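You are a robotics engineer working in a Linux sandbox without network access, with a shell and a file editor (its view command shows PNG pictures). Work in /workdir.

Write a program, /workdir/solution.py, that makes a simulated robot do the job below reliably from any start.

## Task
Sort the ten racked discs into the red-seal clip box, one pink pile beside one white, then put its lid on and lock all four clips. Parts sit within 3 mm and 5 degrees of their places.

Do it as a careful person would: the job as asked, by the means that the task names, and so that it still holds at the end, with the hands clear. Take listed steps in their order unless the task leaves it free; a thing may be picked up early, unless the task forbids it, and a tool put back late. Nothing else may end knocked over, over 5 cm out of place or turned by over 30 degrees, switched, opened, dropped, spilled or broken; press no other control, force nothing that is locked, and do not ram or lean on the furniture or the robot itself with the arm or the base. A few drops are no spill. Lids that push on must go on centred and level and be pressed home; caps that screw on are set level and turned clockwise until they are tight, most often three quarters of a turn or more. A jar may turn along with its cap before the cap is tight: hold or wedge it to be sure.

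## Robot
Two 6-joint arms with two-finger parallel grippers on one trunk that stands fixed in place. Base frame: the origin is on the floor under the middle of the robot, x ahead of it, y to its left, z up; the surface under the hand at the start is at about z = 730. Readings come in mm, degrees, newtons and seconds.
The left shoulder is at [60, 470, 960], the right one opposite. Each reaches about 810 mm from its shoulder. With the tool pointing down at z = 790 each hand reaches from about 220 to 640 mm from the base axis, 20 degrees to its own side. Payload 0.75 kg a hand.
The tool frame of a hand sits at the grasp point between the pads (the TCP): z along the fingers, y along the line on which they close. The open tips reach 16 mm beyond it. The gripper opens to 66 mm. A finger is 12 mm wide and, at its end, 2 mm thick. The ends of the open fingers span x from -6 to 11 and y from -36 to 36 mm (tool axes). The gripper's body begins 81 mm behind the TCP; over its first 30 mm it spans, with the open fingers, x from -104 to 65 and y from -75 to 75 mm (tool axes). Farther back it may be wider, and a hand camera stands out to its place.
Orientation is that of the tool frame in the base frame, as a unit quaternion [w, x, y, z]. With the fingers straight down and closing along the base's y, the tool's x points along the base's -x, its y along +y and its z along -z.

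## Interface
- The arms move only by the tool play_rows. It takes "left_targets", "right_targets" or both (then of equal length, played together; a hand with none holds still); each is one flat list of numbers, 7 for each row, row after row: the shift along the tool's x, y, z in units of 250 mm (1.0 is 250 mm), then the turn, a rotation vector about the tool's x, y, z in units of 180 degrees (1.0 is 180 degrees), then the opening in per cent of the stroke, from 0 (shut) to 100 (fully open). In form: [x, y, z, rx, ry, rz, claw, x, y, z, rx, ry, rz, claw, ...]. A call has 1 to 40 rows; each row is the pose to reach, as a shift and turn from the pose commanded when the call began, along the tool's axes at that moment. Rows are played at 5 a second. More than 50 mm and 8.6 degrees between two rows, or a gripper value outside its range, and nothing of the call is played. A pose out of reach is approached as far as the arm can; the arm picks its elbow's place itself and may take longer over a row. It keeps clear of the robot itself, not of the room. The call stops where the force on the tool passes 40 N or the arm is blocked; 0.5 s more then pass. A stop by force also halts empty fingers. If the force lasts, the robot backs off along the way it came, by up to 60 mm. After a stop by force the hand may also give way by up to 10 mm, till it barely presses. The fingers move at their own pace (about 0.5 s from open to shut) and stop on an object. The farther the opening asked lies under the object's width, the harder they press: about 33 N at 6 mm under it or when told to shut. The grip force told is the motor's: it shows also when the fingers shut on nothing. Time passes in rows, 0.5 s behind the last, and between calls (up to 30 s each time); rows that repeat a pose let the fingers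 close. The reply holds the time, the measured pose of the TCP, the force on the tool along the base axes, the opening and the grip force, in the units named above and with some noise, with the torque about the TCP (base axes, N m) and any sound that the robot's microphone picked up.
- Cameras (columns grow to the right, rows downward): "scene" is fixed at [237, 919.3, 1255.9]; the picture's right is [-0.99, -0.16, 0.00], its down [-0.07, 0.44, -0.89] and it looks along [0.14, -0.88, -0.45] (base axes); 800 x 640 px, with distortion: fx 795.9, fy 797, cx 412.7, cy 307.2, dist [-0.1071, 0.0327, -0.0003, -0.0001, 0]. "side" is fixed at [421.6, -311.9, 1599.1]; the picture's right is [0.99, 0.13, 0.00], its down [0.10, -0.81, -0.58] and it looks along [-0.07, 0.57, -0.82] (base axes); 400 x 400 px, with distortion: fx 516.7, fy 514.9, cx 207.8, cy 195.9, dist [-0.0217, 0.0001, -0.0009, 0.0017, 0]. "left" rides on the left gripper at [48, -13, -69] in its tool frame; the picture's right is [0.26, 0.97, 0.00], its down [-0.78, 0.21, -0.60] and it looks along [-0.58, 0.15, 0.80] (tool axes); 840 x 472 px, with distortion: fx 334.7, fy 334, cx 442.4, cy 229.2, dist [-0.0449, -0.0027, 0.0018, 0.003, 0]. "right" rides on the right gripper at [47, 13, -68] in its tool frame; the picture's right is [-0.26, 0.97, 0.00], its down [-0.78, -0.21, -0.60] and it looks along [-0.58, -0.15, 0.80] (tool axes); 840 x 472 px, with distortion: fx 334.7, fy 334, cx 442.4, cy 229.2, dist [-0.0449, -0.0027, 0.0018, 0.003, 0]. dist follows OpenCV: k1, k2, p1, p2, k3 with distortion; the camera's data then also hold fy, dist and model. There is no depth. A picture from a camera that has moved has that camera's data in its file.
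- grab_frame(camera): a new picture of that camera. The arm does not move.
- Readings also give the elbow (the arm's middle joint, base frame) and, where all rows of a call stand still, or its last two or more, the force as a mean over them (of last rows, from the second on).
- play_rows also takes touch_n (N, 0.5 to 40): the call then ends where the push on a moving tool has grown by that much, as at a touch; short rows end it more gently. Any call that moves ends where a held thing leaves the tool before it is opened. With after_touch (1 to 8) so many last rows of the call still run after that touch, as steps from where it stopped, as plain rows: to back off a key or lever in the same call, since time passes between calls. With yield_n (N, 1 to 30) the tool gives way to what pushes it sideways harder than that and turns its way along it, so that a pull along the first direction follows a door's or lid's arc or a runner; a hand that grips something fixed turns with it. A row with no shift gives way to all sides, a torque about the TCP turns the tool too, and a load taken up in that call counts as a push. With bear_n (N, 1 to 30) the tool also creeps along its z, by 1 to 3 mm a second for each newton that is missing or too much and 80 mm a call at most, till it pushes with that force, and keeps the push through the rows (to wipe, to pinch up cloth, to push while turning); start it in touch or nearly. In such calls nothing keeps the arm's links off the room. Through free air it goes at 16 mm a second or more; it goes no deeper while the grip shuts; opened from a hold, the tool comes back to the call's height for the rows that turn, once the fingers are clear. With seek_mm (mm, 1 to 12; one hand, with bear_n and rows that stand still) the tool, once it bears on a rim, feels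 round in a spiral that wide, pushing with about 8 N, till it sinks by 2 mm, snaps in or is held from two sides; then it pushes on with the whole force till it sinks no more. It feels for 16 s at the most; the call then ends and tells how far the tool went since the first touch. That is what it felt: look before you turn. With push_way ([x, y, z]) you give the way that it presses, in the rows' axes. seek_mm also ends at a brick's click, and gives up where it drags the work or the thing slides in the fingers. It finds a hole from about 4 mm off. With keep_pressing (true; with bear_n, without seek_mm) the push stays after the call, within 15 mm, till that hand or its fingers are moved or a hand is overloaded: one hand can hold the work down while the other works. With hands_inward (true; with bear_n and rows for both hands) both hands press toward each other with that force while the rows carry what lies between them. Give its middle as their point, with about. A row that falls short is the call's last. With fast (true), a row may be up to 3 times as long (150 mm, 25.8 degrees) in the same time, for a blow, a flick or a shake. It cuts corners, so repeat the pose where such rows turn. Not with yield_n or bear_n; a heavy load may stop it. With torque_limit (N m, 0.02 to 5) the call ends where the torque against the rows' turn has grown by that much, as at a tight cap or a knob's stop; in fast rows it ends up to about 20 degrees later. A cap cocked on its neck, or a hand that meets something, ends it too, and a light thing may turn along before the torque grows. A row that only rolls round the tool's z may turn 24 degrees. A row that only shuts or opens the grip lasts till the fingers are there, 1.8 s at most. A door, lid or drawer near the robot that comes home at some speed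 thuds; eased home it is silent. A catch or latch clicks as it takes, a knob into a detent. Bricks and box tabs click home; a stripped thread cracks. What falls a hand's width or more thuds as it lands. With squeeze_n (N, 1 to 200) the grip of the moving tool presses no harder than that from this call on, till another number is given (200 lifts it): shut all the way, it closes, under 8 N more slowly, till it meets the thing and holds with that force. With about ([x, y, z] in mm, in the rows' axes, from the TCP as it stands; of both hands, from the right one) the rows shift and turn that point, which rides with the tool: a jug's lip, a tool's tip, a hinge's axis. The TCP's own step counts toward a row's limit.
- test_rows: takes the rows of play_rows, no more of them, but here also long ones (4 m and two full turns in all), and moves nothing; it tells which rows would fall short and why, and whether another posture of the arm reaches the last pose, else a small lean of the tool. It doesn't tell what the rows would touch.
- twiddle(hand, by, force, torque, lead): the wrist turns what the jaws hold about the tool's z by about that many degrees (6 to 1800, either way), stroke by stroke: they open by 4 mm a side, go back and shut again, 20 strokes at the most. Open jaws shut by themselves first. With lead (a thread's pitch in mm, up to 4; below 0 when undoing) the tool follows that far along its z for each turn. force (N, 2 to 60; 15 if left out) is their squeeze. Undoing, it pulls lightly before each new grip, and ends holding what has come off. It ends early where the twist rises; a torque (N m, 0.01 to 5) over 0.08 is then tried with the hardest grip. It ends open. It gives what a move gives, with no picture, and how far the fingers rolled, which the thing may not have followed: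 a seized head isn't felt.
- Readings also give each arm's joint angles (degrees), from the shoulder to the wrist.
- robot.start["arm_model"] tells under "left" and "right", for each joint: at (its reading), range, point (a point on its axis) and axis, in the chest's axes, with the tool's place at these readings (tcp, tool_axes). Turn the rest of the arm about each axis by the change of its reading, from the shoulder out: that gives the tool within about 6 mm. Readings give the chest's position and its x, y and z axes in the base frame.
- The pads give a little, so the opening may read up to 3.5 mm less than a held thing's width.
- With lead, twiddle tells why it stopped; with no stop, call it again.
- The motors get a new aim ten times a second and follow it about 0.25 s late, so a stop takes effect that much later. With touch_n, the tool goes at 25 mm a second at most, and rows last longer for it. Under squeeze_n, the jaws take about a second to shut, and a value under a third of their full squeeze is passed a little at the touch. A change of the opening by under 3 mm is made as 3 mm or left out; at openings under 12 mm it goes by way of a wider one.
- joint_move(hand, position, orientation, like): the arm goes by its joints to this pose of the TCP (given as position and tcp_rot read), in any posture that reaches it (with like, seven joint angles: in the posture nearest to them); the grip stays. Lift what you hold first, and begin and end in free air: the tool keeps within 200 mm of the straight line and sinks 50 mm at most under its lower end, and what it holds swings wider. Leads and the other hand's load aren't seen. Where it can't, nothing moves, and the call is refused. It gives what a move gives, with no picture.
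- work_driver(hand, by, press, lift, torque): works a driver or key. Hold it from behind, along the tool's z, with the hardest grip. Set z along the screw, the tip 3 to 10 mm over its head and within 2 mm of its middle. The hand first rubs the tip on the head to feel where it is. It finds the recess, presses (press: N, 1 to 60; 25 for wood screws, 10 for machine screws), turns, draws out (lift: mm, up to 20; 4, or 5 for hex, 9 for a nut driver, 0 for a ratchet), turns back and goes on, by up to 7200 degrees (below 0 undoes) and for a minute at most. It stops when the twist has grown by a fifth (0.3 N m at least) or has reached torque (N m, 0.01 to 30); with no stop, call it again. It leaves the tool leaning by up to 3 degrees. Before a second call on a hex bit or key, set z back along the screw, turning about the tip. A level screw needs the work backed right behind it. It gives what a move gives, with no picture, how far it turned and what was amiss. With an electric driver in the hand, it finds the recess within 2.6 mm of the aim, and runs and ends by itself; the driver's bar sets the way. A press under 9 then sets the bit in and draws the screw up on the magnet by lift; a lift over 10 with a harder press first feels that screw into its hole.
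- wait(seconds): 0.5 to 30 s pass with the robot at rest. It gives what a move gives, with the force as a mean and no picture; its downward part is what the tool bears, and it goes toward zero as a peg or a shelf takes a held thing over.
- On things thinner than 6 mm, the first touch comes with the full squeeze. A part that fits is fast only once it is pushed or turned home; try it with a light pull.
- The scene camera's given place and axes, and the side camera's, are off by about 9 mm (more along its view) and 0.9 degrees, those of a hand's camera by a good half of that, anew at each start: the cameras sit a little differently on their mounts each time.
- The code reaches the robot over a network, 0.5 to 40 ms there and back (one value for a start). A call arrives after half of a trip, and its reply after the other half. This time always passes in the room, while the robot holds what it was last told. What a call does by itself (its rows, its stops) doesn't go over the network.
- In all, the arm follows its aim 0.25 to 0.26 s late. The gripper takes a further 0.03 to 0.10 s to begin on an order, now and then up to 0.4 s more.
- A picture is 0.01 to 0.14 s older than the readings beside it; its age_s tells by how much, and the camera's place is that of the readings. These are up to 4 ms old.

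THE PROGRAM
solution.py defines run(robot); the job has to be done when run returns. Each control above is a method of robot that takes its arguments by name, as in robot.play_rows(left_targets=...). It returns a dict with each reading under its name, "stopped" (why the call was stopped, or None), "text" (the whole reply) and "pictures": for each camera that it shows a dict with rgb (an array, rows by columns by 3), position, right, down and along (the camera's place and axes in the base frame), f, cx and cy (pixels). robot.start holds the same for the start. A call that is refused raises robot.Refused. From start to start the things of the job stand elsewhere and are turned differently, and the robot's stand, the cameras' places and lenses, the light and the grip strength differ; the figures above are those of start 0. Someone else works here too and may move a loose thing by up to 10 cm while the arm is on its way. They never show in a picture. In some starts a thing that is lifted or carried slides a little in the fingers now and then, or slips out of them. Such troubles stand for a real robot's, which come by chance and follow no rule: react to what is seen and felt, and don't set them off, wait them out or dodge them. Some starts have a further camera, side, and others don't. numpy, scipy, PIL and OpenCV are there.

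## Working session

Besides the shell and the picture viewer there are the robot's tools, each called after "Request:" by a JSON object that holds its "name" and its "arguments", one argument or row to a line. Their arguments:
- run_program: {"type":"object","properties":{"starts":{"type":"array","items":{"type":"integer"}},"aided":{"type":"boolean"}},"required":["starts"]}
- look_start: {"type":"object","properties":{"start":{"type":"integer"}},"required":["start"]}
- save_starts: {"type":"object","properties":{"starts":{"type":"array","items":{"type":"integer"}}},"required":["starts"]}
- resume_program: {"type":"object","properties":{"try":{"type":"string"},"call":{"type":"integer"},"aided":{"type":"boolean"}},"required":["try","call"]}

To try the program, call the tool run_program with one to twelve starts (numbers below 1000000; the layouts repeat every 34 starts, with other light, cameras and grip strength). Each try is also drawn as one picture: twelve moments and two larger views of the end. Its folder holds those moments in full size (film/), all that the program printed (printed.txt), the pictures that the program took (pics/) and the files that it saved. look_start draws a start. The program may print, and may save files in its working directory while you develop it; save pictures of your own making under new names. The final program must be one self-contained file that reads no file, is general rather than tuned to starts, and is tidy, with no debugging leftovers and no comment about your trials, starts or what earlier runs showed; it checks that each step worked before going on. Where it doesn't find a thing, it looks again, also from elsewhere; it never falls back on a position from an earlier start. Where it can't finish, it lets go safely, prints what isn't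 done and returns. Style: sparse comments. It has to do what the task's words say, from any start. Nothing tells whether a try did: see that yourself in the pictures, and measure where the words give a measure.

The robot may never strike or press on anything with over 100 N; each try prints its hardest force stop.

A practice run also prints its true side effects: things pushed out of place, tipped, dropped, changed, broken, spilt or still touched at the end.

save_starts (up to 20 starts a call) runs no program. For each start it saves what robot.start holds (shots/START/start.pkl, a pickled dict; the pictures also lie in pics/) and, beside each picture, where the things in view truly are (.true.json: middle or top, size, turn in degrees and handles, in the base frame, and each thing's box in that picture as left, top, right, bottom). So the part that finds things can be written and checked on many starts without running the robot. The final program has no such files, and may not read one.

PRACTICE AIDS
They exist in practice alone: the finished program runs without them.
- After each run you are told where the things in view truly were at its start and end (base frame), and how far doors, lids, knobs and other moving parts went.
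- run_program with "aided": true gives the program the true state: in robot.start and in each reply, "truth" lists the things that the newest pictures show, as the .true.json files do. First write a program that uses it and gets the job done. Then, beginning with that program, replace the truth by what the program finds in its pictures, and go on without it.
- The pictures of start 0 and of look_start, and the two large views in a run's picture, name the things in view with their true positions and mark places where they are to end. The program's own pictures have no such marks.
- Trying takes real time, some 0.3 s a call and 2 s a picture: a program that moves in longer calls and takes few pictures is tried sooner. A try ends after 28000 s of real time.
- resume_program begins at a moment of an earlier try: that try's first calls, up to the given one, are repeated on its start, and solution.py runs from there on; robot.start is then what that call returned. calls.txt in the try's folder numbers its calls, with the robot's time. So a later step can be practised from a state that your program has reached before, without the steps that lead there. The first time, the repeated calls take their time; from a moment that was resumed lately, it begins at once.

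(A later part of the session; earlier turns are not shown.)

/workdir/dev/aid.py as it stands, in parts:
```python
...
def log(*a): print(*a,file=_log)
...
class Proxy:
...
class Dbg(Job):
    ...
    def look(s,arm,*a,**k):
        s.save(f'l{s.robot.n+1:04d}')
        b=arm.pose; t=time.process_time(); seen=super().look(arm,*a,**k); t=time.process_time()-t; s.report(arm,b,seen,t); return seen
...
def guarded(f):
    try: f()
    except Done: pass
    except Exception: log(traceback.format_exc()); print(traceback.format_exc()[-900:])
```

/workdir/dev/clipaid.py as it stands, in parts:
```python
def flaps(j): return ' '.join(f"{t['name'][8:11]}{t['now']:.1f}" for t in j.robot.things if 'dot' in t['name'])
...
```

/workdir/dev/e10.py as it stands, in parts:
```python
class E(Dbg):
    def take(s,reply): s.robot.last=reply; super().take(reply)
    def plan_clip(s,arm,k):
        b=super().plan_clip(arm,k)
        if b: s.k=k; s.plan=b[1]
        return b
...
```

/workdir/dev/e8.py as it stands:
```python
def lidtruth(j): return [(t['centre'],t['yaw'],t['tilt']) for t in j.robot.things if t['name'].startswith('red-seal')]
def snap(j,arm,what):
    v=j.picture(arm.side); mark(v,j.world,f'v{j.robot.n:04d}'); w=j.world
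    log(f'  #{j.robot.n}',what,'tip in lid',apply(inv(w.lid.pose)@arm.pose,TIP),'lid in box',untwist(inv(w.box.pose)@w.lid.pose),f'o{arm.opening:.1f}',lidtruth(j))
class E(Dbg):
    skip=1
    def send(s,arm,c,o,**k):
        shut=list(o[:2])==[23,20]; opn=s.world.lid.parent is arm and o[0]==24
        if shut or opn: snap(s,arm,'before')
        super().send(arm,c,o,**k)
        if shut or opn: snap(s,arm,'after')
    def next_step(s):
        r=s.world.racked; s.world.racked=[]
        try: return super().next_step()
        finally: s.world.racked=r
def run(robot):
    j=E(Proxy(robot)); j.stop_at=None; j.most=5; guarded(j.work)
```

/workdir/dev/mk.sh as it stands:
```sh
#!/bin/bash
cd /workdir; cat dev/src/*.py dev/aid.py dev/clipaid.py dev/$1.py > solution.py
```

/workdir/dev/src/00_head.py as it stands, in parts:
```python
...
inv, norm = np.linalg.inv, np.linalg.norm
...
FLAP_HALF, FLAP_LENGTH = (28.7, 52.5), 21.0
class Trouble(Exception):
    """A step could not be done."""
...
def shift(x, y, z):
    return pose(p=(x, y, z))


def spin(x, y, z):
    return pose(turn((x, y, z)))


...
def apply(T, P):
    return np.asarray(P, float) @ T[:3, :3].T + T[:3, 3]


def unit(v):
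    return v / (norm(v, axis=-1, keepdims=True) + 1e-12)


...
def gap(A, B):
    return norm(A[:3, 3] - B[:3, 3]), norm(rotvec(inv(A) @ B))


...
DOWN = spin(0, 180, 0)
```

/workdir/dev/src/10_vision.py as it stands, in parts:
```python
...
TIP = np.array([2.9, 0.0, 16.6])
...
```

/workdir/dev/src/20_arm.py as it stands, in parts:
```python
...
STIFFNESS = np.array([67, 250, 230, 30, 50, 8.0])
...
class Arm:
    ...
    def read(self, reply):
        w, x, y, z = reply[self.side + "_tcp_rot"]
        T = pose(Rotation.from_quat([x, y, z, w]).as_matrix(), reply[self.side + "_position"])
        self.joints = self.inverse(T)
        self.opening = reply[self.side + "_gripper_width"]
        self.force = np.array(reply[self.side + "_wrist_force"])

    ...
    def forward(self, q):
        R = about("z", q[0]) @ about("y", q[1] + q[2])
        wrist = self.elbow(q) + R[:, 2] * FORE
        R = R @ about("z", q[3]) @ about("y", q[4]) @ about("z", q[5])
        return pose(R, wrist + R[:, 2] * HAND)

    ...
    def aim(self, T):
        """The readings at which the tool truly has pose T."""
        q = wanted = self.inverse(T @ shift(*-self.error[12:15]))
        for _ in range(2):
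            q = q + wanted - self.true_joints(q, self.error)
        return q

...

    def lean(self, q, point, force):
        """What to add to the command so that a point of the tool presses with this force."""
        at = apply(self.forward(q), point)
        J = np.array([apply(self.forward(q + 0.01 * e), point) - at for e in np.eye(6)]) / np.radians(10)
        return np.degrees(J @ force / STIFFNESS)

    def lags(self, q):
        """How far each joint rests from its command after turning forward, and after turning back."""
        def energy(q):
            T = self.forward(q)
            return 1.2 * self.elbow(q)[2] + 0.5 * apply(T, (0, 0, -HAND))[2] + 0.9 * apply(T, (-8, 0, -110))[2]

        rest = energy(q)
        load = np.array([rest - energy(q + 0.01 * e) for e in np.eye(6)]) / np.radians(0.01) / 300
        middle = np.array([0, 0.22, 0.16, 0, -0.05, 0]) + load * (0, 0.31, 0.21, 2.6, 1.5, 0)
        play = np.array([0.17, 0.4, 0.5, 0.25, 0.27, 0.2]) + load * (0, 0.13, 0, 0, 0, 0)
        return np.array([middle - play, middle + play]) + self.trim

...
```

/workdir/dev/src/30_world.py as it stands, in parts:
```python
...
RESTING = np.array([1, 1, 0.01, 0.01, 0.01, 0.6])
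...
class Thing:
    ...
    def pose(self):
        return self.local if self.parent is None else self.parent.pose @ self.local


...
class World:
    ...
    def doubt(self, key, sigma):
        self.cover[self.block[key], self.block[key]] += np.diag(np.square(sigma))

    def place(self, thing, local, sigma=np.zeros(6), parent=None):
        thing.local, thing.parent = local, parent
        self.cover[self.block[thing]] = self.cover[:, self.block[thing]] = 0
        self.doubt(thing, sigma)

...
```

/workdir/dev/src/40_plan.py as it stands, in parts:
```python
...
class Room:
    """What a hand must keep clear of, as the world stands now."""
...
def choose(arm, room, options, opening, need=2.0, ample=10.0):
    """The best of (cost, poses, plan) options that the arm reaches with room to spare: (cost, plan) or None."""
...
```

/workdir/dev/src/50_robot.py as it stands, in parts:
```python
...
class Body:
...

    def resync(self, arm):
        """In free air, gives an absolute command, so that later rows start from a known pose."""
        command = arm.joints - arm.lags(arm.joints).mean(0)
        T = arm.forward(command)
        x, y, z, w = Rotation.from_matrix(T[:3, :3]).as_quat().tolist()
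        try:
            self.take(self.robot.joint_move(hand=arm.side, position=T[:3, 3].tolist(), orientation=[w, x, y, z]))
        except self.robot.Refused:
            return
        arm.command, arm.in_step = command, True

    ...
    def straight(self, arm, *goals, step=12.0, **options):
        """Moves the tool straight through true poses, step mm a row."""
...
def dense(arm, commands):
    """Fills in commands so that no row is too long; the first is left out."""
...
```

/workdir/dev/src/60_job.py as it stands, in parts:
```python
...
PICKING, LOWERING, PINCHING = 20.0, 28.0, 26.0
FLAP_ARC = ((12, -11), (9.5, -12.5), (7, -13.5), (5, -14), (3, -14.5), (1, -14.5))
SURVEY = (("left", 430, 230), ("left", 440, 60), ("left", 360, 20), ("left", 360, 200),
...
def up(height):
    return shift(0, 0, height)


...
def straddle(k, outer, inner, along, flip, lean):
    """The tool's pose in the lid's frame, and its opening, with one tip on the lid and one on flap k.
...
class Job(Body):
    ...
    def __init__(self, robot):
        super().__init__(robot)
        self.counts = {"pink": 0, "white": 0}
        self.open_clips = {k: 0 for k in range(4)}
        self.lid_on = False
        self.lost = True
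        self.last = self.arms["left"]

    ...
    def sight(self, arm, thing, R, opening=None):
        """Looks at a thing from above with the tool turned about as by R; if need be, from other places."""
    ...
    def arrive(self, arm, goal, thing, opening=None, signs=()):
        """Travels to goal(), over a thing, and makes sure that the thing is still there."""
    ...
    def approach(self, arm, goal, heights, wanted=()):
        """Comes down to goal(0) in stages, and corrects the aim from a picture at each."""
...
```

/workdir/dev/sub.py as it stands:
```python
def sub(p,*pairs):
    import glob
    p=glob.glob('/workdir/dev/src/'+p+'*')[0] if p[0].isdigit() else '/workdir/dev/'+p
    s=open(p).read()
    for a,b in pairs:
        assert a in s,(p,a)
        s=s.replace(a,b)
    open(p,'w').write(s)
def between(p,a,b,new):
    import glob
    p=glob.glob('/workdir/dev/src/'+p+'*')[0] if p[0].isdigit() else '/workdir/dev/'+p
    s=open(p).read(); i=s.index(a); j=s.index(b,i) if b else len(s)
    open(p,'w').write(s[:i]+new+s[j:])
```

Request:
{"name": "resume_program", "arguments": {
  "try": "026_start18",
  "call": 120,
  "aided": true
}}

```text
start 18: the program ran to its end; ended at 203 s after 17 calls; force stops 0; side effects: none; picture: runs/035_start18/film.png
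truly, at the start (base frame, mm): red-seal clip box middle [400.0, 172.0, 760.0], turned 60.0 degrees; greeting disc middle [344.0, 351.0, 775.0], turned -94.0 degrees; greeting disc middle [380.0, 349.0, 775.0], turned -94.0 degrees; greeting disc middle [416.0, 347.0, 775.0], turned -94.0 degrees; greeting disc middle [452.0, 344.0, 775.0], turned -94.0 degrees; greeting disc middle [488.0, 342.0, 775.0], turned -94.0 degrees; greeting disc middle [371.0, -83.0, 775.0], turned -116.0 degrees; greeting disc middle [403.0, -98.0, 775.0], turned -116.0 degrees; greeting disc middle [436.0, -114.0, 775.0], turned -116.0 degrees; greeting disc middle [468.0, -130.0, 775.0], turned -116.0 degrees; greeting disc middle [500.0, -146.0, 775.0], turned -116.0 degrees; red-seal lid middle [585.0, 112.0, 776.0], turned -88.0 degrees; disc rack middle [436.0, -114.0, 744.0], turned -116.0 degrees; red lid four-dot clip middle [520.0, 110.0, 780.0], turned to 0.0 degrees (shut 90.0, open 0.0); disc rack middle [416.0, 347.0, 744.0], turned -94.0 degrees; red lid one-dot clip middle [588.0, 20.0, 780.0], turned to 0.0 degrees (shut 90.0, open 0.0)
truly, at the end (base frame, mm): red-seal clip box middle [402.0, 159.0, 760.0], turned 61.0 degrees; greeting disc middle [344.0, 351.0, 775.0], turned -94.0 degrees; greeting disc middle [380.0, 349.0, 775.0], turned -94.0 degrees; greeting disc middle [416.0, 347.0, 775.0], turned -94.0 degrees; greeting disc middle [452.0, 344.0, 775.0], turned -94.0 degrees; greeting disc middle [488.0, 342.0, 775.0], turned -94.0 degrees; greeting disc middle [371.0, -83.0, 775.0], turned -116.0 degrees; greeting disc middle [403.0, -98.0, 775.0], turned -116.0 degrees; greeting disc middle [436.0, -114.0, 775.0], turned -116.0 degrees; greeting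 disc middle [468.0, -130.0, 775.0], turned -116.0 degrees; greeting disc middle [500.0, -146.0, 775.0], turned -116.0 degrees; red-seal lid middle [402.0, 159.0, 792.0], turned 61.0 degrees; red lid two-dot clip middle [354.0, 185.0, 785.0], turned to 90.0 degrees (shut 90.0, open 0.0); red lid three-dot clip middle [362.0, 86.0, 785.0], turned to 90.0 degrees (shut 90.0, open 0.0); red lid one-dot clip middle [442.0, 231.0, 785.0], turned to 90.0 degrees (shut 90.0, open 0.0); red lid four-dot clip middle [450.0, 132.0, 785.0], turned to 90.0 degrees (shut 90.0, open 0.0)
truly, parts that move: red lid four-dot clip turns from 90 (shut) to 0 (open) degrees: 0 at the start, 0 to 90 on the way, 90 at the end; red lid one-dot clip turns from 90 (shut) to 0 (open) degrees: 0 at the start, 0 to 90 on the way, 90 at the end; red lid two-dot clip turns from 90 (shut) to 0 (open) degrees: 90 at the start, 90 to 90 on the way, 90 at the end; red lid three-dot clip turns from 90 (shut) to 0 (open) degrees: 90 at the start, 90 to 90 on the way, 90 at the end
```

```bash
cd /workdir; cat runs/035_start18/log.txt | cut -c1-260 | tail -12
```

```text
   #1 grab_frame None ['taken']
start 43.1 5.8 [-2.8, 2.2, 10.0] [366.8, 177.2, 803.4] ['fou90.0', 'one90.0', 'thr90.0', 'two90.0'] [([401.0, 158.0, 760.0], 61.0, 0), ([402.0, 158.0, 792.0], 61.0, 0)]
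open 60.5 0.0 [0.3, -1.0, -0.6] [366.1, 176.7, 803.4] ['fou90.0', 'one90.0', 'thr90.0', 'two90.0'] [([403.0, 158.0, 760.0], 61.0, 0), ([403.0, 157.0, 792.0], 61.0, 0)]
up 60.8 1.0 [2.3, -3.2, 1.8] [363.7, 180.1, 801.7] ['fou90.0', 'one90.0', 'thr90.0', 'two90.0'] [([403.0, 158.0, 760.0], 61.0, 0), ([403.0, 157.0, 792.0], 61.0, 0)]
up 60.5 0.0 [7.4, -6.7, -6.9] [359.3, 185.4, 808.3] ['fou90.0', 'one90.0', 'thr90.0', 'two90.0'] [([402.0, 159.0, 760.0], 61.0, 0), ([402.0, 159.0, 792.0], 61.0, 0)]
up 60.5 0.0 [8.0, -7.0, -5.3] [354.0, 189.2, 838.2] ['fou90.0', 'one90.0', 'thr90.0', 'two90.0'] [([402.0, 159.0, 760.0], 61.0, 0), ([402.0, 159.0, 792.0], 61.0, 0)]
up 60.5 0.0 [3.7, -2.6, -6.6] [344.1, 194.7, 875.8] ['fou90.0', 'one90.0', 'thr90.0', 'two90.0'] [([402.0, 159.0, 760.0], 61.0, 0), ([402.0, 159.0, 792.0], 61.0, 0)]
```

```bash
cd /workdir; cat dev/t_plan.py dev/smoke.py dev/load.py | cut -c1-260; python3 - <<'E'
import json,glob,numpy as np
for s in range(34):
    T=[]
    for f in glob.glob(f'/workdir/shots/{s}/pics/*.true.json'):
        d=json.load(open(f)); T+=d['things'] if isinstance(d,dict) else d
    b=[t for t in T if t['name']=='red-seal clip box'][0]; l=[t for t in T if t['name']=='red-seal lid'][0]
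    y=np.radians(b['yaw']); hx=min(b['centre'][0]-abs(83*np.cos(y)),b['centre'][0]-abs(54.4*np.sin(y)))
    r={tuple(map(int,t['centre'][:2]+[t['yaw']])) for t in T if t['name']=='disc rack'}
    print(s,'box',*map(int,b['centre'][:2]+[b['yaw']]),'hx',int(hx),'lid',*map(int,l['centre'][:2]+[l['yaw']]),*r)
E
```

```text
exec(open('/workdir/dev/load.py').read())
class R: pass
def job(s):
    r=R(); r.start=start(s); j=Job(r); L=layout(s); w=j.world
    w.place(w.box,L['box']); w.place(w.lid,L['lid'])
    for a,b in zip(w.racks,L['racks']): w.place(a,b)
    w.block_pose=w.lid.pose@up(-LID_ON_BLOCK); w.wall=w.lid.pose[0,3]+185
    return j
if __name__=='__main__':
  for s in range(34):
    t=time.time(); j=job(s); w=j.world; held=shift(*TIP+(DISC_R-BITE)*Z); room=Room(w)
    o=f'{s:2d} '
    lay={}
    for h,a in j.arms.items():
        lay[h]=[j.plan_lay(a,c,held) for c in('pink','white')]
        o+=h[0]+':'+' '.join('   -----  ' if not l else f'{l[0]:3.0f}/{l[1][0]:3d},{l[1][1]:2d}' for l in lay[h])+' '
    for d in w.racked:
        p={h:j.plan_pick(a,room,d.rack.pose@d.seat) for h,a in j.arms.items()}
        ok=[(p[h][0]+max(l[0] for l in lay[h]),h) for h in SIDES if p[h] and all(lay[h])]
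        o+=f'{min(ok)[1][0]}{min(ok)[0]:<3.0f}' if ok else ('!'+''.join(h[0] for h in SIDES if p[h])).ljust(4)
    w.racked=[]
    op=[x for a in j.arms.values() for x in j.plan_lid(a)]
    b=min(op,key=lambda x:x[0]) if op else None
    print(o,'lid',b and (round(b[0]),b[1].side[0],b[2]),f'{time.time()-t:.1f}s',flush=True)
# smoke.py START... : runs solution.py against perfect kinematics with the vision stubbed out
import sys,os,tempfile,pickle,glob,json,numpy as np,time
L={}; exec(open('/workdir/dev/load.py').read(),L)
src=open('/workdir/solution.py').read()
class Refused(Exception): pass
def trial(s,wall=None,quiet=False):
    os.chdir(tempfile.mkdtemp()); G={'__name__':'<run_path>'}; exec(compile(src,'solution.py','exec'),G); g=type('g',(),{k:staticmethod(v) if callable(v) and not isinstance(v,type) else v for k,v in G.items() if not k.startswith('__')})
    lay=L['layout'](s); st=L['start'](s)
    class Robot:
        def __init__(r):
            r.start=dict(st); r.start.setdefault('text',''); r.Refused=Refused; r.n=0; r.rows=0; r.job=None
            r.k={h:g.Arm(h,st) for h in g.SIDES}; r.T={h:a.forward(a.joints) for h,a in r.k.items()}; r.o={h:66. for h in g.SIDES}
        def reply(r,text=''):
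            r.n+=1; o={'text':text,'stopped':None,'time_s':r.rows/5}
            for h,T in r.T.items():
                k=r.k[h]; q=k.inverse(T); assert (q>g.JOINT_LOW-12).all() and (q<g.JOINT_HIGH+8).all(),(h,q); T=k.forward(q+k.lags(q).mean(0))
                x,y,z,w=g.Rotation.from_matrix(T[:3,:3]).as_quat(); o.update({h+'_tcp_rot':[w,x,y,z],h+'_position':T[:3,3],h+'_gripper_width':r.o[h],h+'_wrist_force':[0,0,0]})
            return o
        def play_rows(r,left_targets=None,right_targets=None,**k):
            text=''
            for h,v in(('left',left_targets),('right',right_targets)):
                if v is None: continue
                v=np.reshape(v,(-1,7)); assert 1<=len(v)<=40; r.rows+=len(v)+2.5; Ts=[r.T[h]]+[r.T[h]@g.twist(np.r_[x[:3]*250,x[3:6]*180]) for x in v]
                for a,b in zip(Ts,Ts[1:]): d,an=g.gap(a,b); assert d<50 and an<8.6,(d,an)
                j=r.job; r.T[h]=Ts[-1]; lo=0.3 if j.world.racked and not getattr(j,'skip',0) or j.world.current else 15
                r.o[h]=max(v[-1,6]*.66,lo)
                if j.lid_on and r.T[h][2,3]<815: text='heard: click'
            return r.reply(text)
        def joint_move(r,hand,position,orientation):
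            w,x,y,z=orientation; r.T[hand]=g.pose(g.Rotation.from_quat([x,y,z,w]).as_matrix(),position); return r.reply()
        def wait(r,seconds): return r.reply()
        def grab_frame(r,camera):
            p=dict(st['pictures'][camera]); p['rgb']=p['rgb'][:40,:40]; r.n+=1; return {'pictures':{camera:p},'text':'','stopped':None}
    r=Robot(); init=g.Body.__init__
    def new_init(j,robot): init(j,robot); r.job=j
    g.Body.__init__=new_init
    def update(w,view,things=None):
        if w.lid.local is None:
            w.place(w.box,lay['box']); w.place(w.lid,lay['lid'])
            for a,b in zip(w.racks,lay['racks']): w.place(a,b)
            for i,d in enumerate(w.racked): d.weight=1; d.red=.2*(i%5 in(0,2,3))
        ts=[t for t in w.things if t.local is not None and t.tracked]
        for t in ts: t.count=t.visible=99; t.share=1
        return ts
    g.World.update=update; G['fit_mount']=lambda shots,m:(m,1); G['table_edge']=lambda v,l:wall or l[0,3]+185
    if 'mark' in G: G['mark']=lambda *a:None
    t=time.time(); G['run'](r); j=r.job
    print(s,'calls',r.n,f't={r.rows/5:.0f} cpu={time.time()-t:.0f}',j.counts,j.lid_on,list(j.open_clips),flush=True)
    return j
if __name__=='__main__':
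    for a in sys.argv[1:]:
        a=[int(x) for x in a.split(':')]; trial(*a)
import glob,pickle,json,time,sys
for _f in sorted(glob.glob('/workdir/dev/src/*.py')): exec(compile(open(_f).read(),_f,'exec'))
np.set_printoptions(precision=2,suppress=True,linewidth=170)
def start(s): return pickle.load(open(f'/workdir/shots/{s}/start.pkl','rb'))
def layout(s):
    th={}
    for f in glob.glob(f'/workdir/shots/{s%34}/pics/*.true.json'):
        for t in json.load(open(f))['things']: th[(t['name'],tuple(t['centre']))]=t
    th=list(th.values()); o={}
    for k,n,z in(('box','red-seal clip box',TABLE),('lid','red-seal lid',TABLE+LID_ON_BLOCK)):
        t=[t for t in th if t['name']==n][0]; o[k]=level(*t['centre'][:2],z,t['yaw'])
    ds=[t for t in th if t['name']=='greeting disc']; ds.sort(key=lambda t:-t['centre'][1])
    o['racks']=[level(*np.mean([t['centre'][:2] for t in g],0),TABLE,g[0]['yaw']) for g in(ds[:5],ds[5:])]
    return o
def perr(T,U): return np.r_[T[:2,3]-U[:2,3],(heading(T)-heading(U)+90)%180-90]
0 box 394 158 -133 hx 337 lid 564 180 -96 (399, -4, -90) (494, 368, -115)
1 box 351 53 103 hx 297 lid 547 43 -75 (450, 263, -88)
2 box 442 104 -79 hx 388 lid 577 119 -79 (484, 301, -72) (516, -109, -124)
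3 box 419 99 113 hx 368 lid 598 167 -83 (429, -80, -83) (457, 354, -95)
4 box 344 28 -156 hx 268 lid 511 55 -73 (309, -123, -99)
5 box 328 109 -126 hx 279 lid 499 141 -84 (310, 328, -83) (339, -55, -82)
6 box 309 195 151 hx 236 lid 473 120 -98 (354, -77, -112)
7 box 284 128 -117 hx 235 lid 457 100 -82 (310, 333, -107)
8 box 321 18 -43 hx 260 lid 507 30 -94 (369, -168, -113)
9 box 338 102 -42 hx 276 lid 493 10 -111 (299, -106, -99)
10 box 360 212 177 hx 277 lid 555 190 -76 (396, 375, -78) (415, -75, -87)
11 box 365 33 25 hx 289 lid 542 19 -93 (359, 276, -111)
12 box 377 76 5 hx 294 lid 562 95 -76 (393, 286, -103) (392, -76, -90)
13 box 307 188 33 hx 237 lid 476 109 -93 (391, -55, -92)
14 box 324 28 53 hx 274 lid 514 71 -91 (325, -138, -97)
15 box 336 266 180 hx 253 lid 512 190 -94 (403, -5, -91) (308, 395, -97)
16 box 327 -34 20 hx 249 lid 511 -45 -103 (316, 195, -95)
17 box 358 193 -84 hx 303 lid 493 197 -84 (335, 371, -75) (332, 35, -98)
18 box 400 172 60 hx 352 lid 585 112 -88 (416, 347, -94) (436, -114, -116)
19 box 318 47 -7 hx 235 lid 494 68 -85 (295, 237, -91)
20 box 352 151 -81 hx 298 lid 487 164 -81 (368, 0, -90)
21 box 311 50 148 hx 240 lid 489 40 -91 (416, 226, -111)
22 box 318 154 -137 hx 257 lid 489 143 -104 (423, -33, -95)
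23 box 306 213 -107 hx 253 lid 481 185 -111 (353, 445, -99) (376, -44, -84)
24 box 298 47 -57 hx 252 lid 484 56 -93 (317, -142, -87)
25 box 325 152 136 hx 265 lid 503 188 -91 (361, 374, -83) (331, -21, -94)
26 box 340 207 117 hx 291 lid 513 184 -108 (444, -48, -88)
27 box 380 75 -81 hx 326 lid 573 60 -83 (518, 265, -94)
28 box 362 -11 8 hx 279 lid 530 26 -91 (365, -171, -101)
29 box 419 150 -92 hx 364 lid 585 96 -88 (491, -110, -120) (483, 313, -97)
30 box 386 133 -77 hx 332 lid 558 124 -106 (405, 304, -84) (424, -83, -93)
31 box 332 216 -113 hx 281 lid 505 188 -94 (435, 398, -70) (345, -13, -59)
32 box 296 59 -103 hx 242 lid 450 84 -99 (332, -113, -92)
33 box 346 82 121 hx 299 lid 496 118 -79 (381, 305, -120)
```

```bash
cd /workdir; cat dev/src/30_world.py
```

```text
# ------------------------------------------------------------------- world

RESTING = np.array([1, 1, 0.01, 0.01, 0.01, 0.6])
SLIDING = {"disc": np.array([7, 0.2, 6, 0.3, 0, 0.3]), "lid": np.array([4, 4, 4, 4, 4, 3])}
FACE = np.vstack([circle(r, n) for r, n in ((8, 5), (16, 10), (23, 14), (29, 18))])


class Thing:
    """Something whose pose is tracked, relative to the base, to a tool or to another thing."""

    def __init__(self, kind):
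        self.kind = kind
        self.parent = self.local = None
        self.height = TABLE + (LID_ON_BLOCK if kind == "lid" else 0)
        self.share, self.count, self.visible = 0.0, 0, 0
        self.tracked = True

    @property
    def pose(self):
        return self.local if self.parent is None else self.parent.pose @ self.local


class Disc:
    """One of the ten discs, with the colour seen on it so far."""

    def __init__(self, rack, slot):
        self.rack, self.seat = rack, shift(0, slot, DISC_IN_RACK)
        self.red = self.weight = 0.0

    @property
    def colour(self):
        return "pink" if self.red > 0.1 * self.weight else "white"


class World:
    """A Kalman filter over the arms' errors, the cameras and the things."""

    def __init__(self, arms):
        self.arms = arms
        self.racks = [Thing("rack"), Thing("rack")]
        self.box, self.lid = Thing("box"), Thing("lid")
        self.disc = Thing("disc")
        self.piles = {"pink": Thing("disc"), "white": Thing("disc")}
        self.things = [*self.racks, self.box, self.lid, self.disc, *self.piles.values()]
        self.cameras = {name: Thing("camera") for name in (*SIDES, "scene", "side")}
        self.racked = [Disc(rack, slot) for rack in self.racks for slot in SLOTS]
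        self.current = None
        self.block_pose = None
        self.wall = 530.0
        self.block, first = {}, 0
        for key in [*arms.values(), *self.cameras.values(), *self.things]:
            self.block[key] = slice(first, first + (len(ARM_DOUBT) if isinstance(key, Arm) else 6))
            first = self.block[key].stop
        self.cover = np.zeros((first, first))
        for side, arm in arms.items():
            self.doubt(arm, ARM_DOUBT)
            self.place(self.cameras[side], arm.given_mount, np.zeros(6), arm)

    def doubt(self, key, sigma):
        self.cover[self.block[key], self.block[key]] += np.diag(np.square(sigma))

    def place(self, thing, local, sigma=np.zeros(6), parent=None):
        thing.local, thing.parent = local, parent
        self.cover[self.block[thing]] = self.cover[:, self.block[thing]] = 0
        self.doubt(thing, sigma)

    def travelled(self, arm, angles):
        """The part of a joint's error that varies with posture is forgotten as the joint turns."""
        keep = np.exp(-abs(angles) / 25)
        fade = np.ones(len(self.cover))
        fade[self.block[arm]][15:] = keep
        self.cover *= np.outer(fade, fade)
        self.doubt(arm, np.r_[np.zeros(15), REST_DOUBT * np.sqrt(1 - keep ** 2)])
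        arm.error[15:] *= keep

    def frame(self, key, state, known):
        """The pose of a tool or thing at this state, and its change with the state."""
        if key not in known:
            block, slope = self.block[key], np.zeros((6, len(state)))
            if isinstance(key, Arm):
                T, slope[:, block] = key.locate(state[block])
            else:
                T, slope[:, block] = key.local @ twist(state[block]), np.eye(6)
                if key.parent is not None:
                    above, moves = self.frame(key.parent, state, known)
                    T, slope = above @ T, slope + adjoint(T) @ moves
            known[key] = T, slope
        return known[key]

    def predict(self, view):
        camera = self.cameras[view.name]
        if camera.local is None:
            self.place(camera, view.given, (6, 6, 12, 0.7, 0.7, 0.7))
        view.pose = camera.pose

    def standing(self):
        """The discs outside the box whose places are known, with their poses."""
        found = [(d, d.rack.pose @ d.seat) for d in self.racked
                 if d.rack.local is not None and d is not self.current]
        return found + [(self.current, self.disc.pose)] if self.current else found

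    def drop_disc(self):
        self.current = self.disc.parent = self.disc.local = None

    def hidden(self, eye, P, thing=None):
        hidden = np.zeros(len(P), bool)
        for _, T in self.standing():
            hidden |= behind_disc(T, eye, P)
        if isinstance(self.lid.parent, Arm) and thing is not self.lid:
            hidden |= behind_lid(self.lid.pose, eye, P)
        return hidden

    def outline(self, view, thing):
        T, eye = thing.pose, view.pose[:3, 3]
        edges = OUTLINES[thing.kind](apply(inv(T), eye))
        P = apply(T, edges.points)
        hidden = self.hidden(eye, P, thing)
        if thing.parent in self.racks:
            hidden |= P[:, 2] < TABLE + RACK[2] + 3
        return edges.only(~hidden)

    def fit(self, view, things, guess=True):
        """Fits the state to a picture, and notes for each thing how well it agrees."""
        outlines = {thing: self.outline(view, thing) for thing in things}
        outlines = {thing: edges for thing, edges in outlines.items() if len(edges.points)}
        for thing in things:
            thing.share, thing.count, thing.visible = 0.0, 0, 0

        # Each outline may also be a little off in this picture alone.
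        n = len(self.cover)
        slack = [0.15 + 0.001 * norm(thing.pose[:3, 3] - view.pose[:3, 3]) for thing in outlines]
        prior = block_diag(self.cover, np.diag(np.square(np.outer(slack, (1, 1, 2, 0.7, 0.7, 0.5)).ravel())))

        def matches(state, reach):
            known, pairs = {}, []
            camera, slope = self.frame(self.cameras[view.name], state, known)
            for i, (thing, edges) in enumerate(outlines.items()):
                own = slice(n + 6 * i, n + 6 * i + 6)
                T, moves = self.frame(thing, state, known)
                match = Match(view, edges, inv(camera) @ T @ twist(state[own]), reach)
                J = match.by_camera @ slope + match.by_thing @ moves
                J[:, own] = match.by_thing
                pairs.append((match, J))
            return pairs

        zero = np.zeros(len(prior))
        if not outlines:
            return zero, self.cover
        state, spread = gamble(matches, prior, zero) if guess else (zero, 9)
        tries = [settle(matches, prior, state, spread)]
        for _ in range(3 if spread > 10 else 0):
            if agreement(tries[-1][2])[0] > 0.85:
                break
            again = gamble(matches, prior, tries[-1][0] * RNG.integers(2))[0]
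            tries.append(settle(matches, prior, again, spread))
        state, cover, pairs = max(tries, key=lambda t: agreement(t[2])[1])
        for thing, (match, _) in zip(outlines, pairs):
            thing.count, thing.visible = int(match.good.sum()), int(match.visible.sum())
            thing.share = thing.count / max(thing.visible, 1)
            # A thing that has slid along one of its sides still fits that side.
            for side in () if thing.kind == "disc" else (match.lengthwise, ~match.lengthwise):
                if (match.visible & side).sum() >= 10:
                    thing.share = min(thing.share, 1.4 * match.good[match.visible & side].mean())
        return state[:n], cover[:n, :n]

    def update(self, view, things=None):
        """Takes in a picture. Things that do not lie on its edges are left out; returns the others."""
        things = [t for t in things or self.things if t.local is not None and t.tracked]
        for thing in things:
            if thing.parent is None:
                self.doubt(thing, 0.12 * RESTING)
        while things:
            state, cover = self.fit(view, things)
            bad = [t for t in things if t.share < 0.55 and t.count]
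            if not bad:
                self.accept(state, cover)
                break
            things.remove(min(bad, key=lambda t: t.share))
        self.predict(view)
        seen = [t for t in things if t.count >= (10 if t.kind == "disc" else 16)]
        self.read_colours(view, seen)
        return seen

    def accept(self, state, cover):
        self.cover = (cover + cover.T) / 2
        for key, block in self.block.items():
            if isinstance(key, Arm):
                key.error += state[block]
            elif key.local is not None:
                key.local = key.local @ twist(state[block])

    def read_colours(self, view, seen):
        eye, red = view.pose[:3, 3], view.channels["red"]
        grey = np.median(red[::4, ::4])
        for disc, T in self.standing():
            if (self.disc if disc is self.current else disc.rack) not in seen:
                continue
            P = apply(T, FACE)
            uv = view.pixels(P)
            keep = view.shows(uv) & ~self.hidden(eye, P) & (P[:, 2] > TABLE + RACK[2] + 6)
            distance = norm(eye - T[:3, 3])
            width = 2 * DISC_R * view.focal[0] * abs((eye - T[:3, 3]) @ T[:3, 1]) / distance ** 2
            if keep.sum() >= 6 and width > 9:
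                weight = keep.mean() * min(width, 40)
                disc.red += weight * np.clip(np.median(sample(red, uv[keep])) - grey, -0.05, 0.25)
                disc.weight += weight

    def follow_slide(self, view, thing):
        """Seeks a held thing that may have slid in the fingers. Returns whether it was found."""
        before = self.cover.copy()
        self.doubt(thing, SLIDING[thing.kind])
        state, cover = self.fit(view, [thing])
        found = thing.share > 0.78 and thing.count >= 15
        self.cover = before
        if found:
            self.accept(state, cover)
        return found

    def find(self, view, thing, near=None):
        """Looks for a thing all over the table, or near a pose. Returns whether it was found."""
        before, best = (thing.local, self.cover.copy(), thing.count, thing.visible), None
        for T in candidates(view, thing, near):
            if near is not None and T[:, 0] @ near[:, 0] < 0:
                T = T @ spin(0, 0, 180)
            if any(overlap(thing.kind, T, t) for t in self.things[:4] if t is not thing):
                continue
            self.place(thing, T, (60, 60, 0.3, 0.1, 0.1, 20))
            state, cover = self.fit(view, [thing], guess=False)
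            enough = thing.share > 0.7 and thing.count >= (52 if thing.kind == "rack" else 66)
            if enough and (best is None or thing.count * thing.share > best[0]):
                best = (thing.count * thing.share, T, state, cover, thing.count, thing.visible)
        if best is None:
            thing.local, self.cover, thing.count, thing.visible = before
            return False
        _, thing.local, state, cover, thing.count, thing.visible = best
        self.accept(state, cover)
        self.predict(view)
        return True


def overlap(kind, T, other):
    """Whether a thing at T would lie well inside another."""
    if other.local is None or other.parent is not None or not other.tracked:
        return False
    size = {"rack": RACK[:2], "box": BOX[:2], "lid": LID}
    inner = grid((-0.7, -0.35, 0, 0.35, 0.7), (-0.7, 0, 0.7), (0,)) * (*size[kind], 1)
    return bool((abs(apply(inv(other.pose) @ T, inner)[:, :2]) < size[other.kind] - 5).all(1).any())


def candidates(view, thing, near=None, count=6):
    """The poses at which the thing's rectangle best fits the picture as laid out on the table."""
    cell = 2.0
    middle, half = ((430, 110), 235) if near is None else (near[:2, 3], 125)
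    axis = (np.arange(2 * half + 1) - half) * cell
    gx, gy = np.meshgrid(axis, axis)
    channel, heights, size = {"rack": ("wood", (0, RACK[2]), RACK[:2]), "box": ("light", (57.5,), (77, 49.5)),
                              "lid": ("red", (0,), (76.6, 49.3))}[thing.kind]
    layers = []
    for z in heights:
        uv = view.pixels(np.stack([gx + middle[0], gy + middle[1], 0 * gx + thing.height + z], -1))
        layer = cv2.GaussianBlur(sample(view.channels[channel], uv), (0, 0), 0.7)
        layers.append(np.where(view.shows(uv), layer / view.floor[channel], np.nan).astype(np.float32))
    peaks = []
    for yaw in range(0, 180, 3):
        R = about("z", yaw)[:2, :2]
        warp = np.c_[R, half - R @ (half, half)]
        maps = [cv2.warpAffine(m, warp, m.shape, flags=cv2.INTER_LINEAR | cv2.WARP_INVERSE_MAP,
                               borderValue=np.nan) for m in layers]
        eye = R.T @ (view.pose[:2, 3] - middle)
        score = 0
        for k, sign in itertools.product((0, 1), (1, -1)):
            if thing.kind == "rack":
                low, high = (np.roll(m, 2 * sign, 1 - k) - np.roll(m, -2 * sign, 1 - k) for m in maps)
                edge = np.where((eye[k] - (gx, gy)[k]) * sign > 0, low, high) / 6
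            else:
                edge = (maps[0] - np.maximum(np.roll(maps[0], 3, 1 - k), np.roll(maps[0], -3, 1 - k))) / 2
            edge = np.nan_to_num(np.clip(edge, -0.3, 1))
            length = int(2 * (size[1 - k] - 8) / cell) | 1
            line = cv2.blur(edge, (1, length) if k == 0 else (length, 1))
            line = cv2.dilate(line, np.ones((1, 3) if k == 0 else (3, 1)))
            score = score + np.roll(line, -sign * round(size[k] / cell), 1 - k)
        for _ in range(3):
            row, col = np.unravel_index(score.argmax(), score.shape)
            peaks.append((score[row, col], *(R @ (axis[col], axis[row]) + middle), yaw))
            score[max(row - 12, 0):row + 13, max(col - 12, 0):col + 13] = -9
    kept = []
    for _, x, y, yaw in sorted(peaks, reverse=True):
        again = any(np.hypot(x - a, y - b) < 20 and abs((yaw - c + 90) % 180 - 90) < 20 for a, b, c in kept)
        if 180 < x < 720 and not again and len(kept) < count:
            kept.append((x, y, yaw))
    return [level(x, y, thing.height, yaw) for x, y, yaw in kept]


def table_edge(views, lid):
    """Where the dark table meets the light wall behind the lid, or None."""
    xs, ys, slopes = np.arange(-30, 240, 2.0), np.arange(-380, 381, 8.0), np.arange(-0.05, 0.051, 0.01)
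    score = np.zeros((len(slopes), len(xs) - 4))
    for view, (i, slope) in itertools.product(views, enumerate(slopes)):
        P = grid(xs, ys, (0,))
        P += (*lid[:2, 3], TABLE) + slope * P[:, 1:2] * X
        uv = view.pixels(P).reshape(len(xs), -1, 2)
        clear = view.shows(uv) & ~behind_lid(lid, view.pose[:3, 3], P).reshape(len(xs), -1)
        light = sample(view.channels["light"], uv)
        score[i] += (np.clip(light[4:] - light[:-4], -0.3, 0.3) * clear[4:] * clear[:-4]).sum(1)
    score = np.where(xs[2:-2] > 45, score, 0)
    return lid[0, 3] + xs[2 + score.max(0).argmax()] if score.max() > 4 else None
```

```bash
cd /workdir; python3 - <<'E'
exec(open('dev/sub.py').read())
sub('60',("FLAP_ARC = ((12, -11), (9.5, -12.5), (7, -13.5), (5, -14), (3, -14.5), (1, -14.5))",
 "FLAP_ARC = ((12, -12), (9.5, -14), (7, -15.5), (5, -16.5), (3, -17.5), (1, -18))"),
 ("        self.open_clips = {k: 0 for k in range(4)}\n","        self.open_clips = {k: 0 for k in range(4)}\n        self.clicked = set()\n"))
between('60',"    def plan_clip(","def run(robot)",'''    def plan_clips(self):
        """Ways to lock the open clips, as (cost, arm, clip, plan)."""
        world, choices = self.world, []
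        L, room = world.lid.pose, Room(world, [world.lid, world.box])
        for arm, k in itertools.product(self.arms.values(), self.open_clips):
            spread, options = FLAP_HALF[k % 2] - 22, []
            for plan in itertools.product((-48, -38), (0, -spread, spread), (90, -90), range(-40, 41, 10)):
                (first, wide), (last, narrow) = (straddle(k, outer, *plan) for outer in (FLAP_ARC[0], FLAP_ARC[-1]))
                cost = (48 + plan[0]) / 10 + abs(plan[1]) / 8 + abs(plan[3]) / 5
                options.append((cost, [L @ last, L @ first, up(45) @ L @ first], plan))
            best = choose(arm, room, options, (50, 62, 62))
            if best:
                choices.append((best[0] + 4 * (arm is not self.last) + 20 * self.open_clips[k], arm, k, best[1]))
        return choices

    def shift_box(self):
        """Slides the box a little, by both fingertips on its lid, to where a clip can be reached."""
        world, start = self.world, self.world.lid.pose
        for move in ((12, 0), (22, 0), (12, 18), (12, -18), (32, 0), (-15, 0)):
            world.lid.local = shift(*move, 0) @ start
            choices = self.plan_clips()
            world.lid.local = start
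            if choices:
                break
        else:
            raise Trouble("no arm reaches a clip")
        move, room, choices = np.r_[move, 0] * (1 + 4 / norm(move)), Room(world, [world.lid, world.box]), []
        for arm in self.arms.values():
            grips = [spin(0, 0, yaw) @ up(-2) @ DOWN @ shift(*-TIP) for yaw in range(0, 360, 30)]
            best = choose(arm, room, [(0, [start @ G, shift(*move) @ start @ G, up(45) @ start @ G], G) for G in grips], 40)
            choices += [(*best, arm)] if best else []
        if not choices:
            raise Trouble("no arm reaches the box")
        _, grip, arm = min(choices, key=lambda choice: choice[0])
        self.arrive(arm, lambda: up(45) @ world.lid.pose @ grip, world.lid, 40)
        self.straight(arm, world.lid.pose @ grip, step=6)
        force = -10 * Z + 4 * unit(move)
        commands = [arm.bearing(shift(*share * move) @ world.lid.pose @ grip, force) for share in np.linspace(0, 1, 10)]
        self.push(arm, commands, [40] * len(commands))
        self.straight(arm, up(45) @ arm.pose, step=9)
        world.place(world.lid, shift(*move) @ start, 6 * RESTING)
        self.sight(arm, world.lid, arm.pose[:3, :3])

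    def squeeze_flap(self, arm, k, plan):
        """One finger holds the lid down while the other folds the flap and squeezes it. Returns whether it clicked."""
        L, clicks = self.world.lid.pose, self.clicks
        outward = (L @ spin(0, 0, 90 * k))[:3, 0]

        def stage(outer, inner, press):
            grip, width = straddle(k, outer, inner, *plan[1:])
            return arm.bearing(L @ grip, -press * (Z + (12 - outer[0]) / 44 * outward)), width

        commands, widths = zip(*(stage(outer, plan[0], press) for outer, press in
                                 zip(FLAP_ARC[:1] * 2 + FLAP_ARC, (5, 10, 14, 16, 18, 18, 18, 18))))
        with contextlib.suppress(Trouble):
            self.push(arm, commands + commands[-1:] * 3, [*widths, *widths[-1] - np.array([3, 6, 6])])
            for depth, press in ((20, 20), (21.5, 22), (22.5, 24)):
                if self.clicks == clicks:
                    inner = -np.sqrt(max(arm.opening + 2, 32) ** 2 - (depth - 2) ** 2)
                    command = stage((0, -depth), inner, press)[0]
                    self.push(arm, [(arm.command + command) / 2] + [command] * 2, [arm.opening - 6] * 3)
        self.push(arm, [arm.command] * 2, [widths[0]] * 2)
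        self.straight(arm, up(45) @ arm.pose, step=9)
        return self.clicks > clicks

    def lock_clip(self):
        world, choices = self.world, self.plan_clips()
        if not choices:
            return self.shift_box()
        _, arm, k, plan = min(choices, key=lambda choice: choice[0])
        self.last = arm
        grip, width = straddle(k, FLAP_ARC[0], *plan)

        def goal(height=45):
            return up(height) @ world.lid.pose @ grip

        self.arrive(arm, goal, world.lid, width)
        self.approach(arm, goal, (24,), [world.lid])
        self.straight(arm, goal(0), step=4)
        self.open_clips[k] += 1
        before = world.lid.pose
        if self.squeeze_flap(arm, k, plan):
            self.clicked.add(k)
        if k in self.clicked:
            del self.open_clips[k]
        world.doubt(world.lid, 4 * RESTING)
        seen = world.lid in self.look(arm)
        length, angle = gap(before, world.lid.pose)
        if not seen or length > 15 or angle > 7:
            # A jolt can spring clips open, so each is pressed again.
            self.open_clips = {n: self.open_clips.get(n, 0) for n in range(4)}
        if k not in self.clicked:
            raise Trouble("a clip did not click")


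''')
between('20',"    def lean(","    def lags(",'''    def bearing(self, T, force):
        """The command at which the fingertips, held up at pose T, press with this force."""
        q = self.aim(T)
        at = apply(self.forward(q), TIP)
        J = np.array([apply(self.forward(q + 0.01 * e), TIP) - at for e in np.eye(6)]) / np.radians(10)
        return q - self.lags(q).mean(0) + np.degrees(J @ force / STIFFNESS)

''')
sub('50',("    def resync(",'''    def push(self, arm, commands, openings):
        """Plays commands that lie beyond what the tool touches."""
        rows = [(q, opening) for a, b, opening in zip([arm.command, *commands], commands, openings)
                for q in dense(arm, [a, b])]
        self.send(arm, *zip(*rows), pressing=True)

    def resync('''))
open('dev/e8.py','w').write('''def lidtruth(j): return [(t['centre'],t['yaw'],t['tilt']) for t in j.robot.things if t['name']=='red-seal lid']
class E(Dbg):
    skip=1
    def take(s,reply): s.robot.last=reply; super().take(reply)
    def push(s,arm,c,o):
        super().push(arm,c,o); r=s.robot.last; log(f'   #{s.robot.n} push o{arm.opening:.1f}/{o[-1]:.1f}',r.get(arm.side+'_grasp_force'),arm.force)
    def squeeze_flap(s,arm,k,plan):
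        log('   clip',arm.side,k,plan); return super().squeeze_flap(arm,k,plan)
    def after(s,name):
        if name=='lock_clip': log('   flaps',flaps(s),lidtruth(s))
    def next_step(s):
        r=s.world.racked; s.world.racked=[]
        try: return super().next_step()
        finally: s.world.racked=r
def run(robot):
    j=E(Proxy(robot)); j.stop_at=None; j.most=5; guarded(j.work)
''')
E
dev/mk.sh e8; python3 dev/smoke.py 7 19 32 6 13 21 2>&1 | tail -20
```

```text
7 calls 110 t=146 cpu=2 {'pink': 0, 'white': 0} True []
19 calls 113 t=151 cpu=2 {'pink': 0, 'white': 0} True []
32 calls 111 t=143 cpu=2 {'pink': 0, 'white': 0} True []
6 calls 110 t=142 cpu=3 {'pink': 0, 'white': 0} True []
13 calls 108 t=146 cpu=3 {'pink': 0, 'white': 0} True []
21 calls 118 t=171 cpu=3 {'pink': 0, 'white': 0} True []
```

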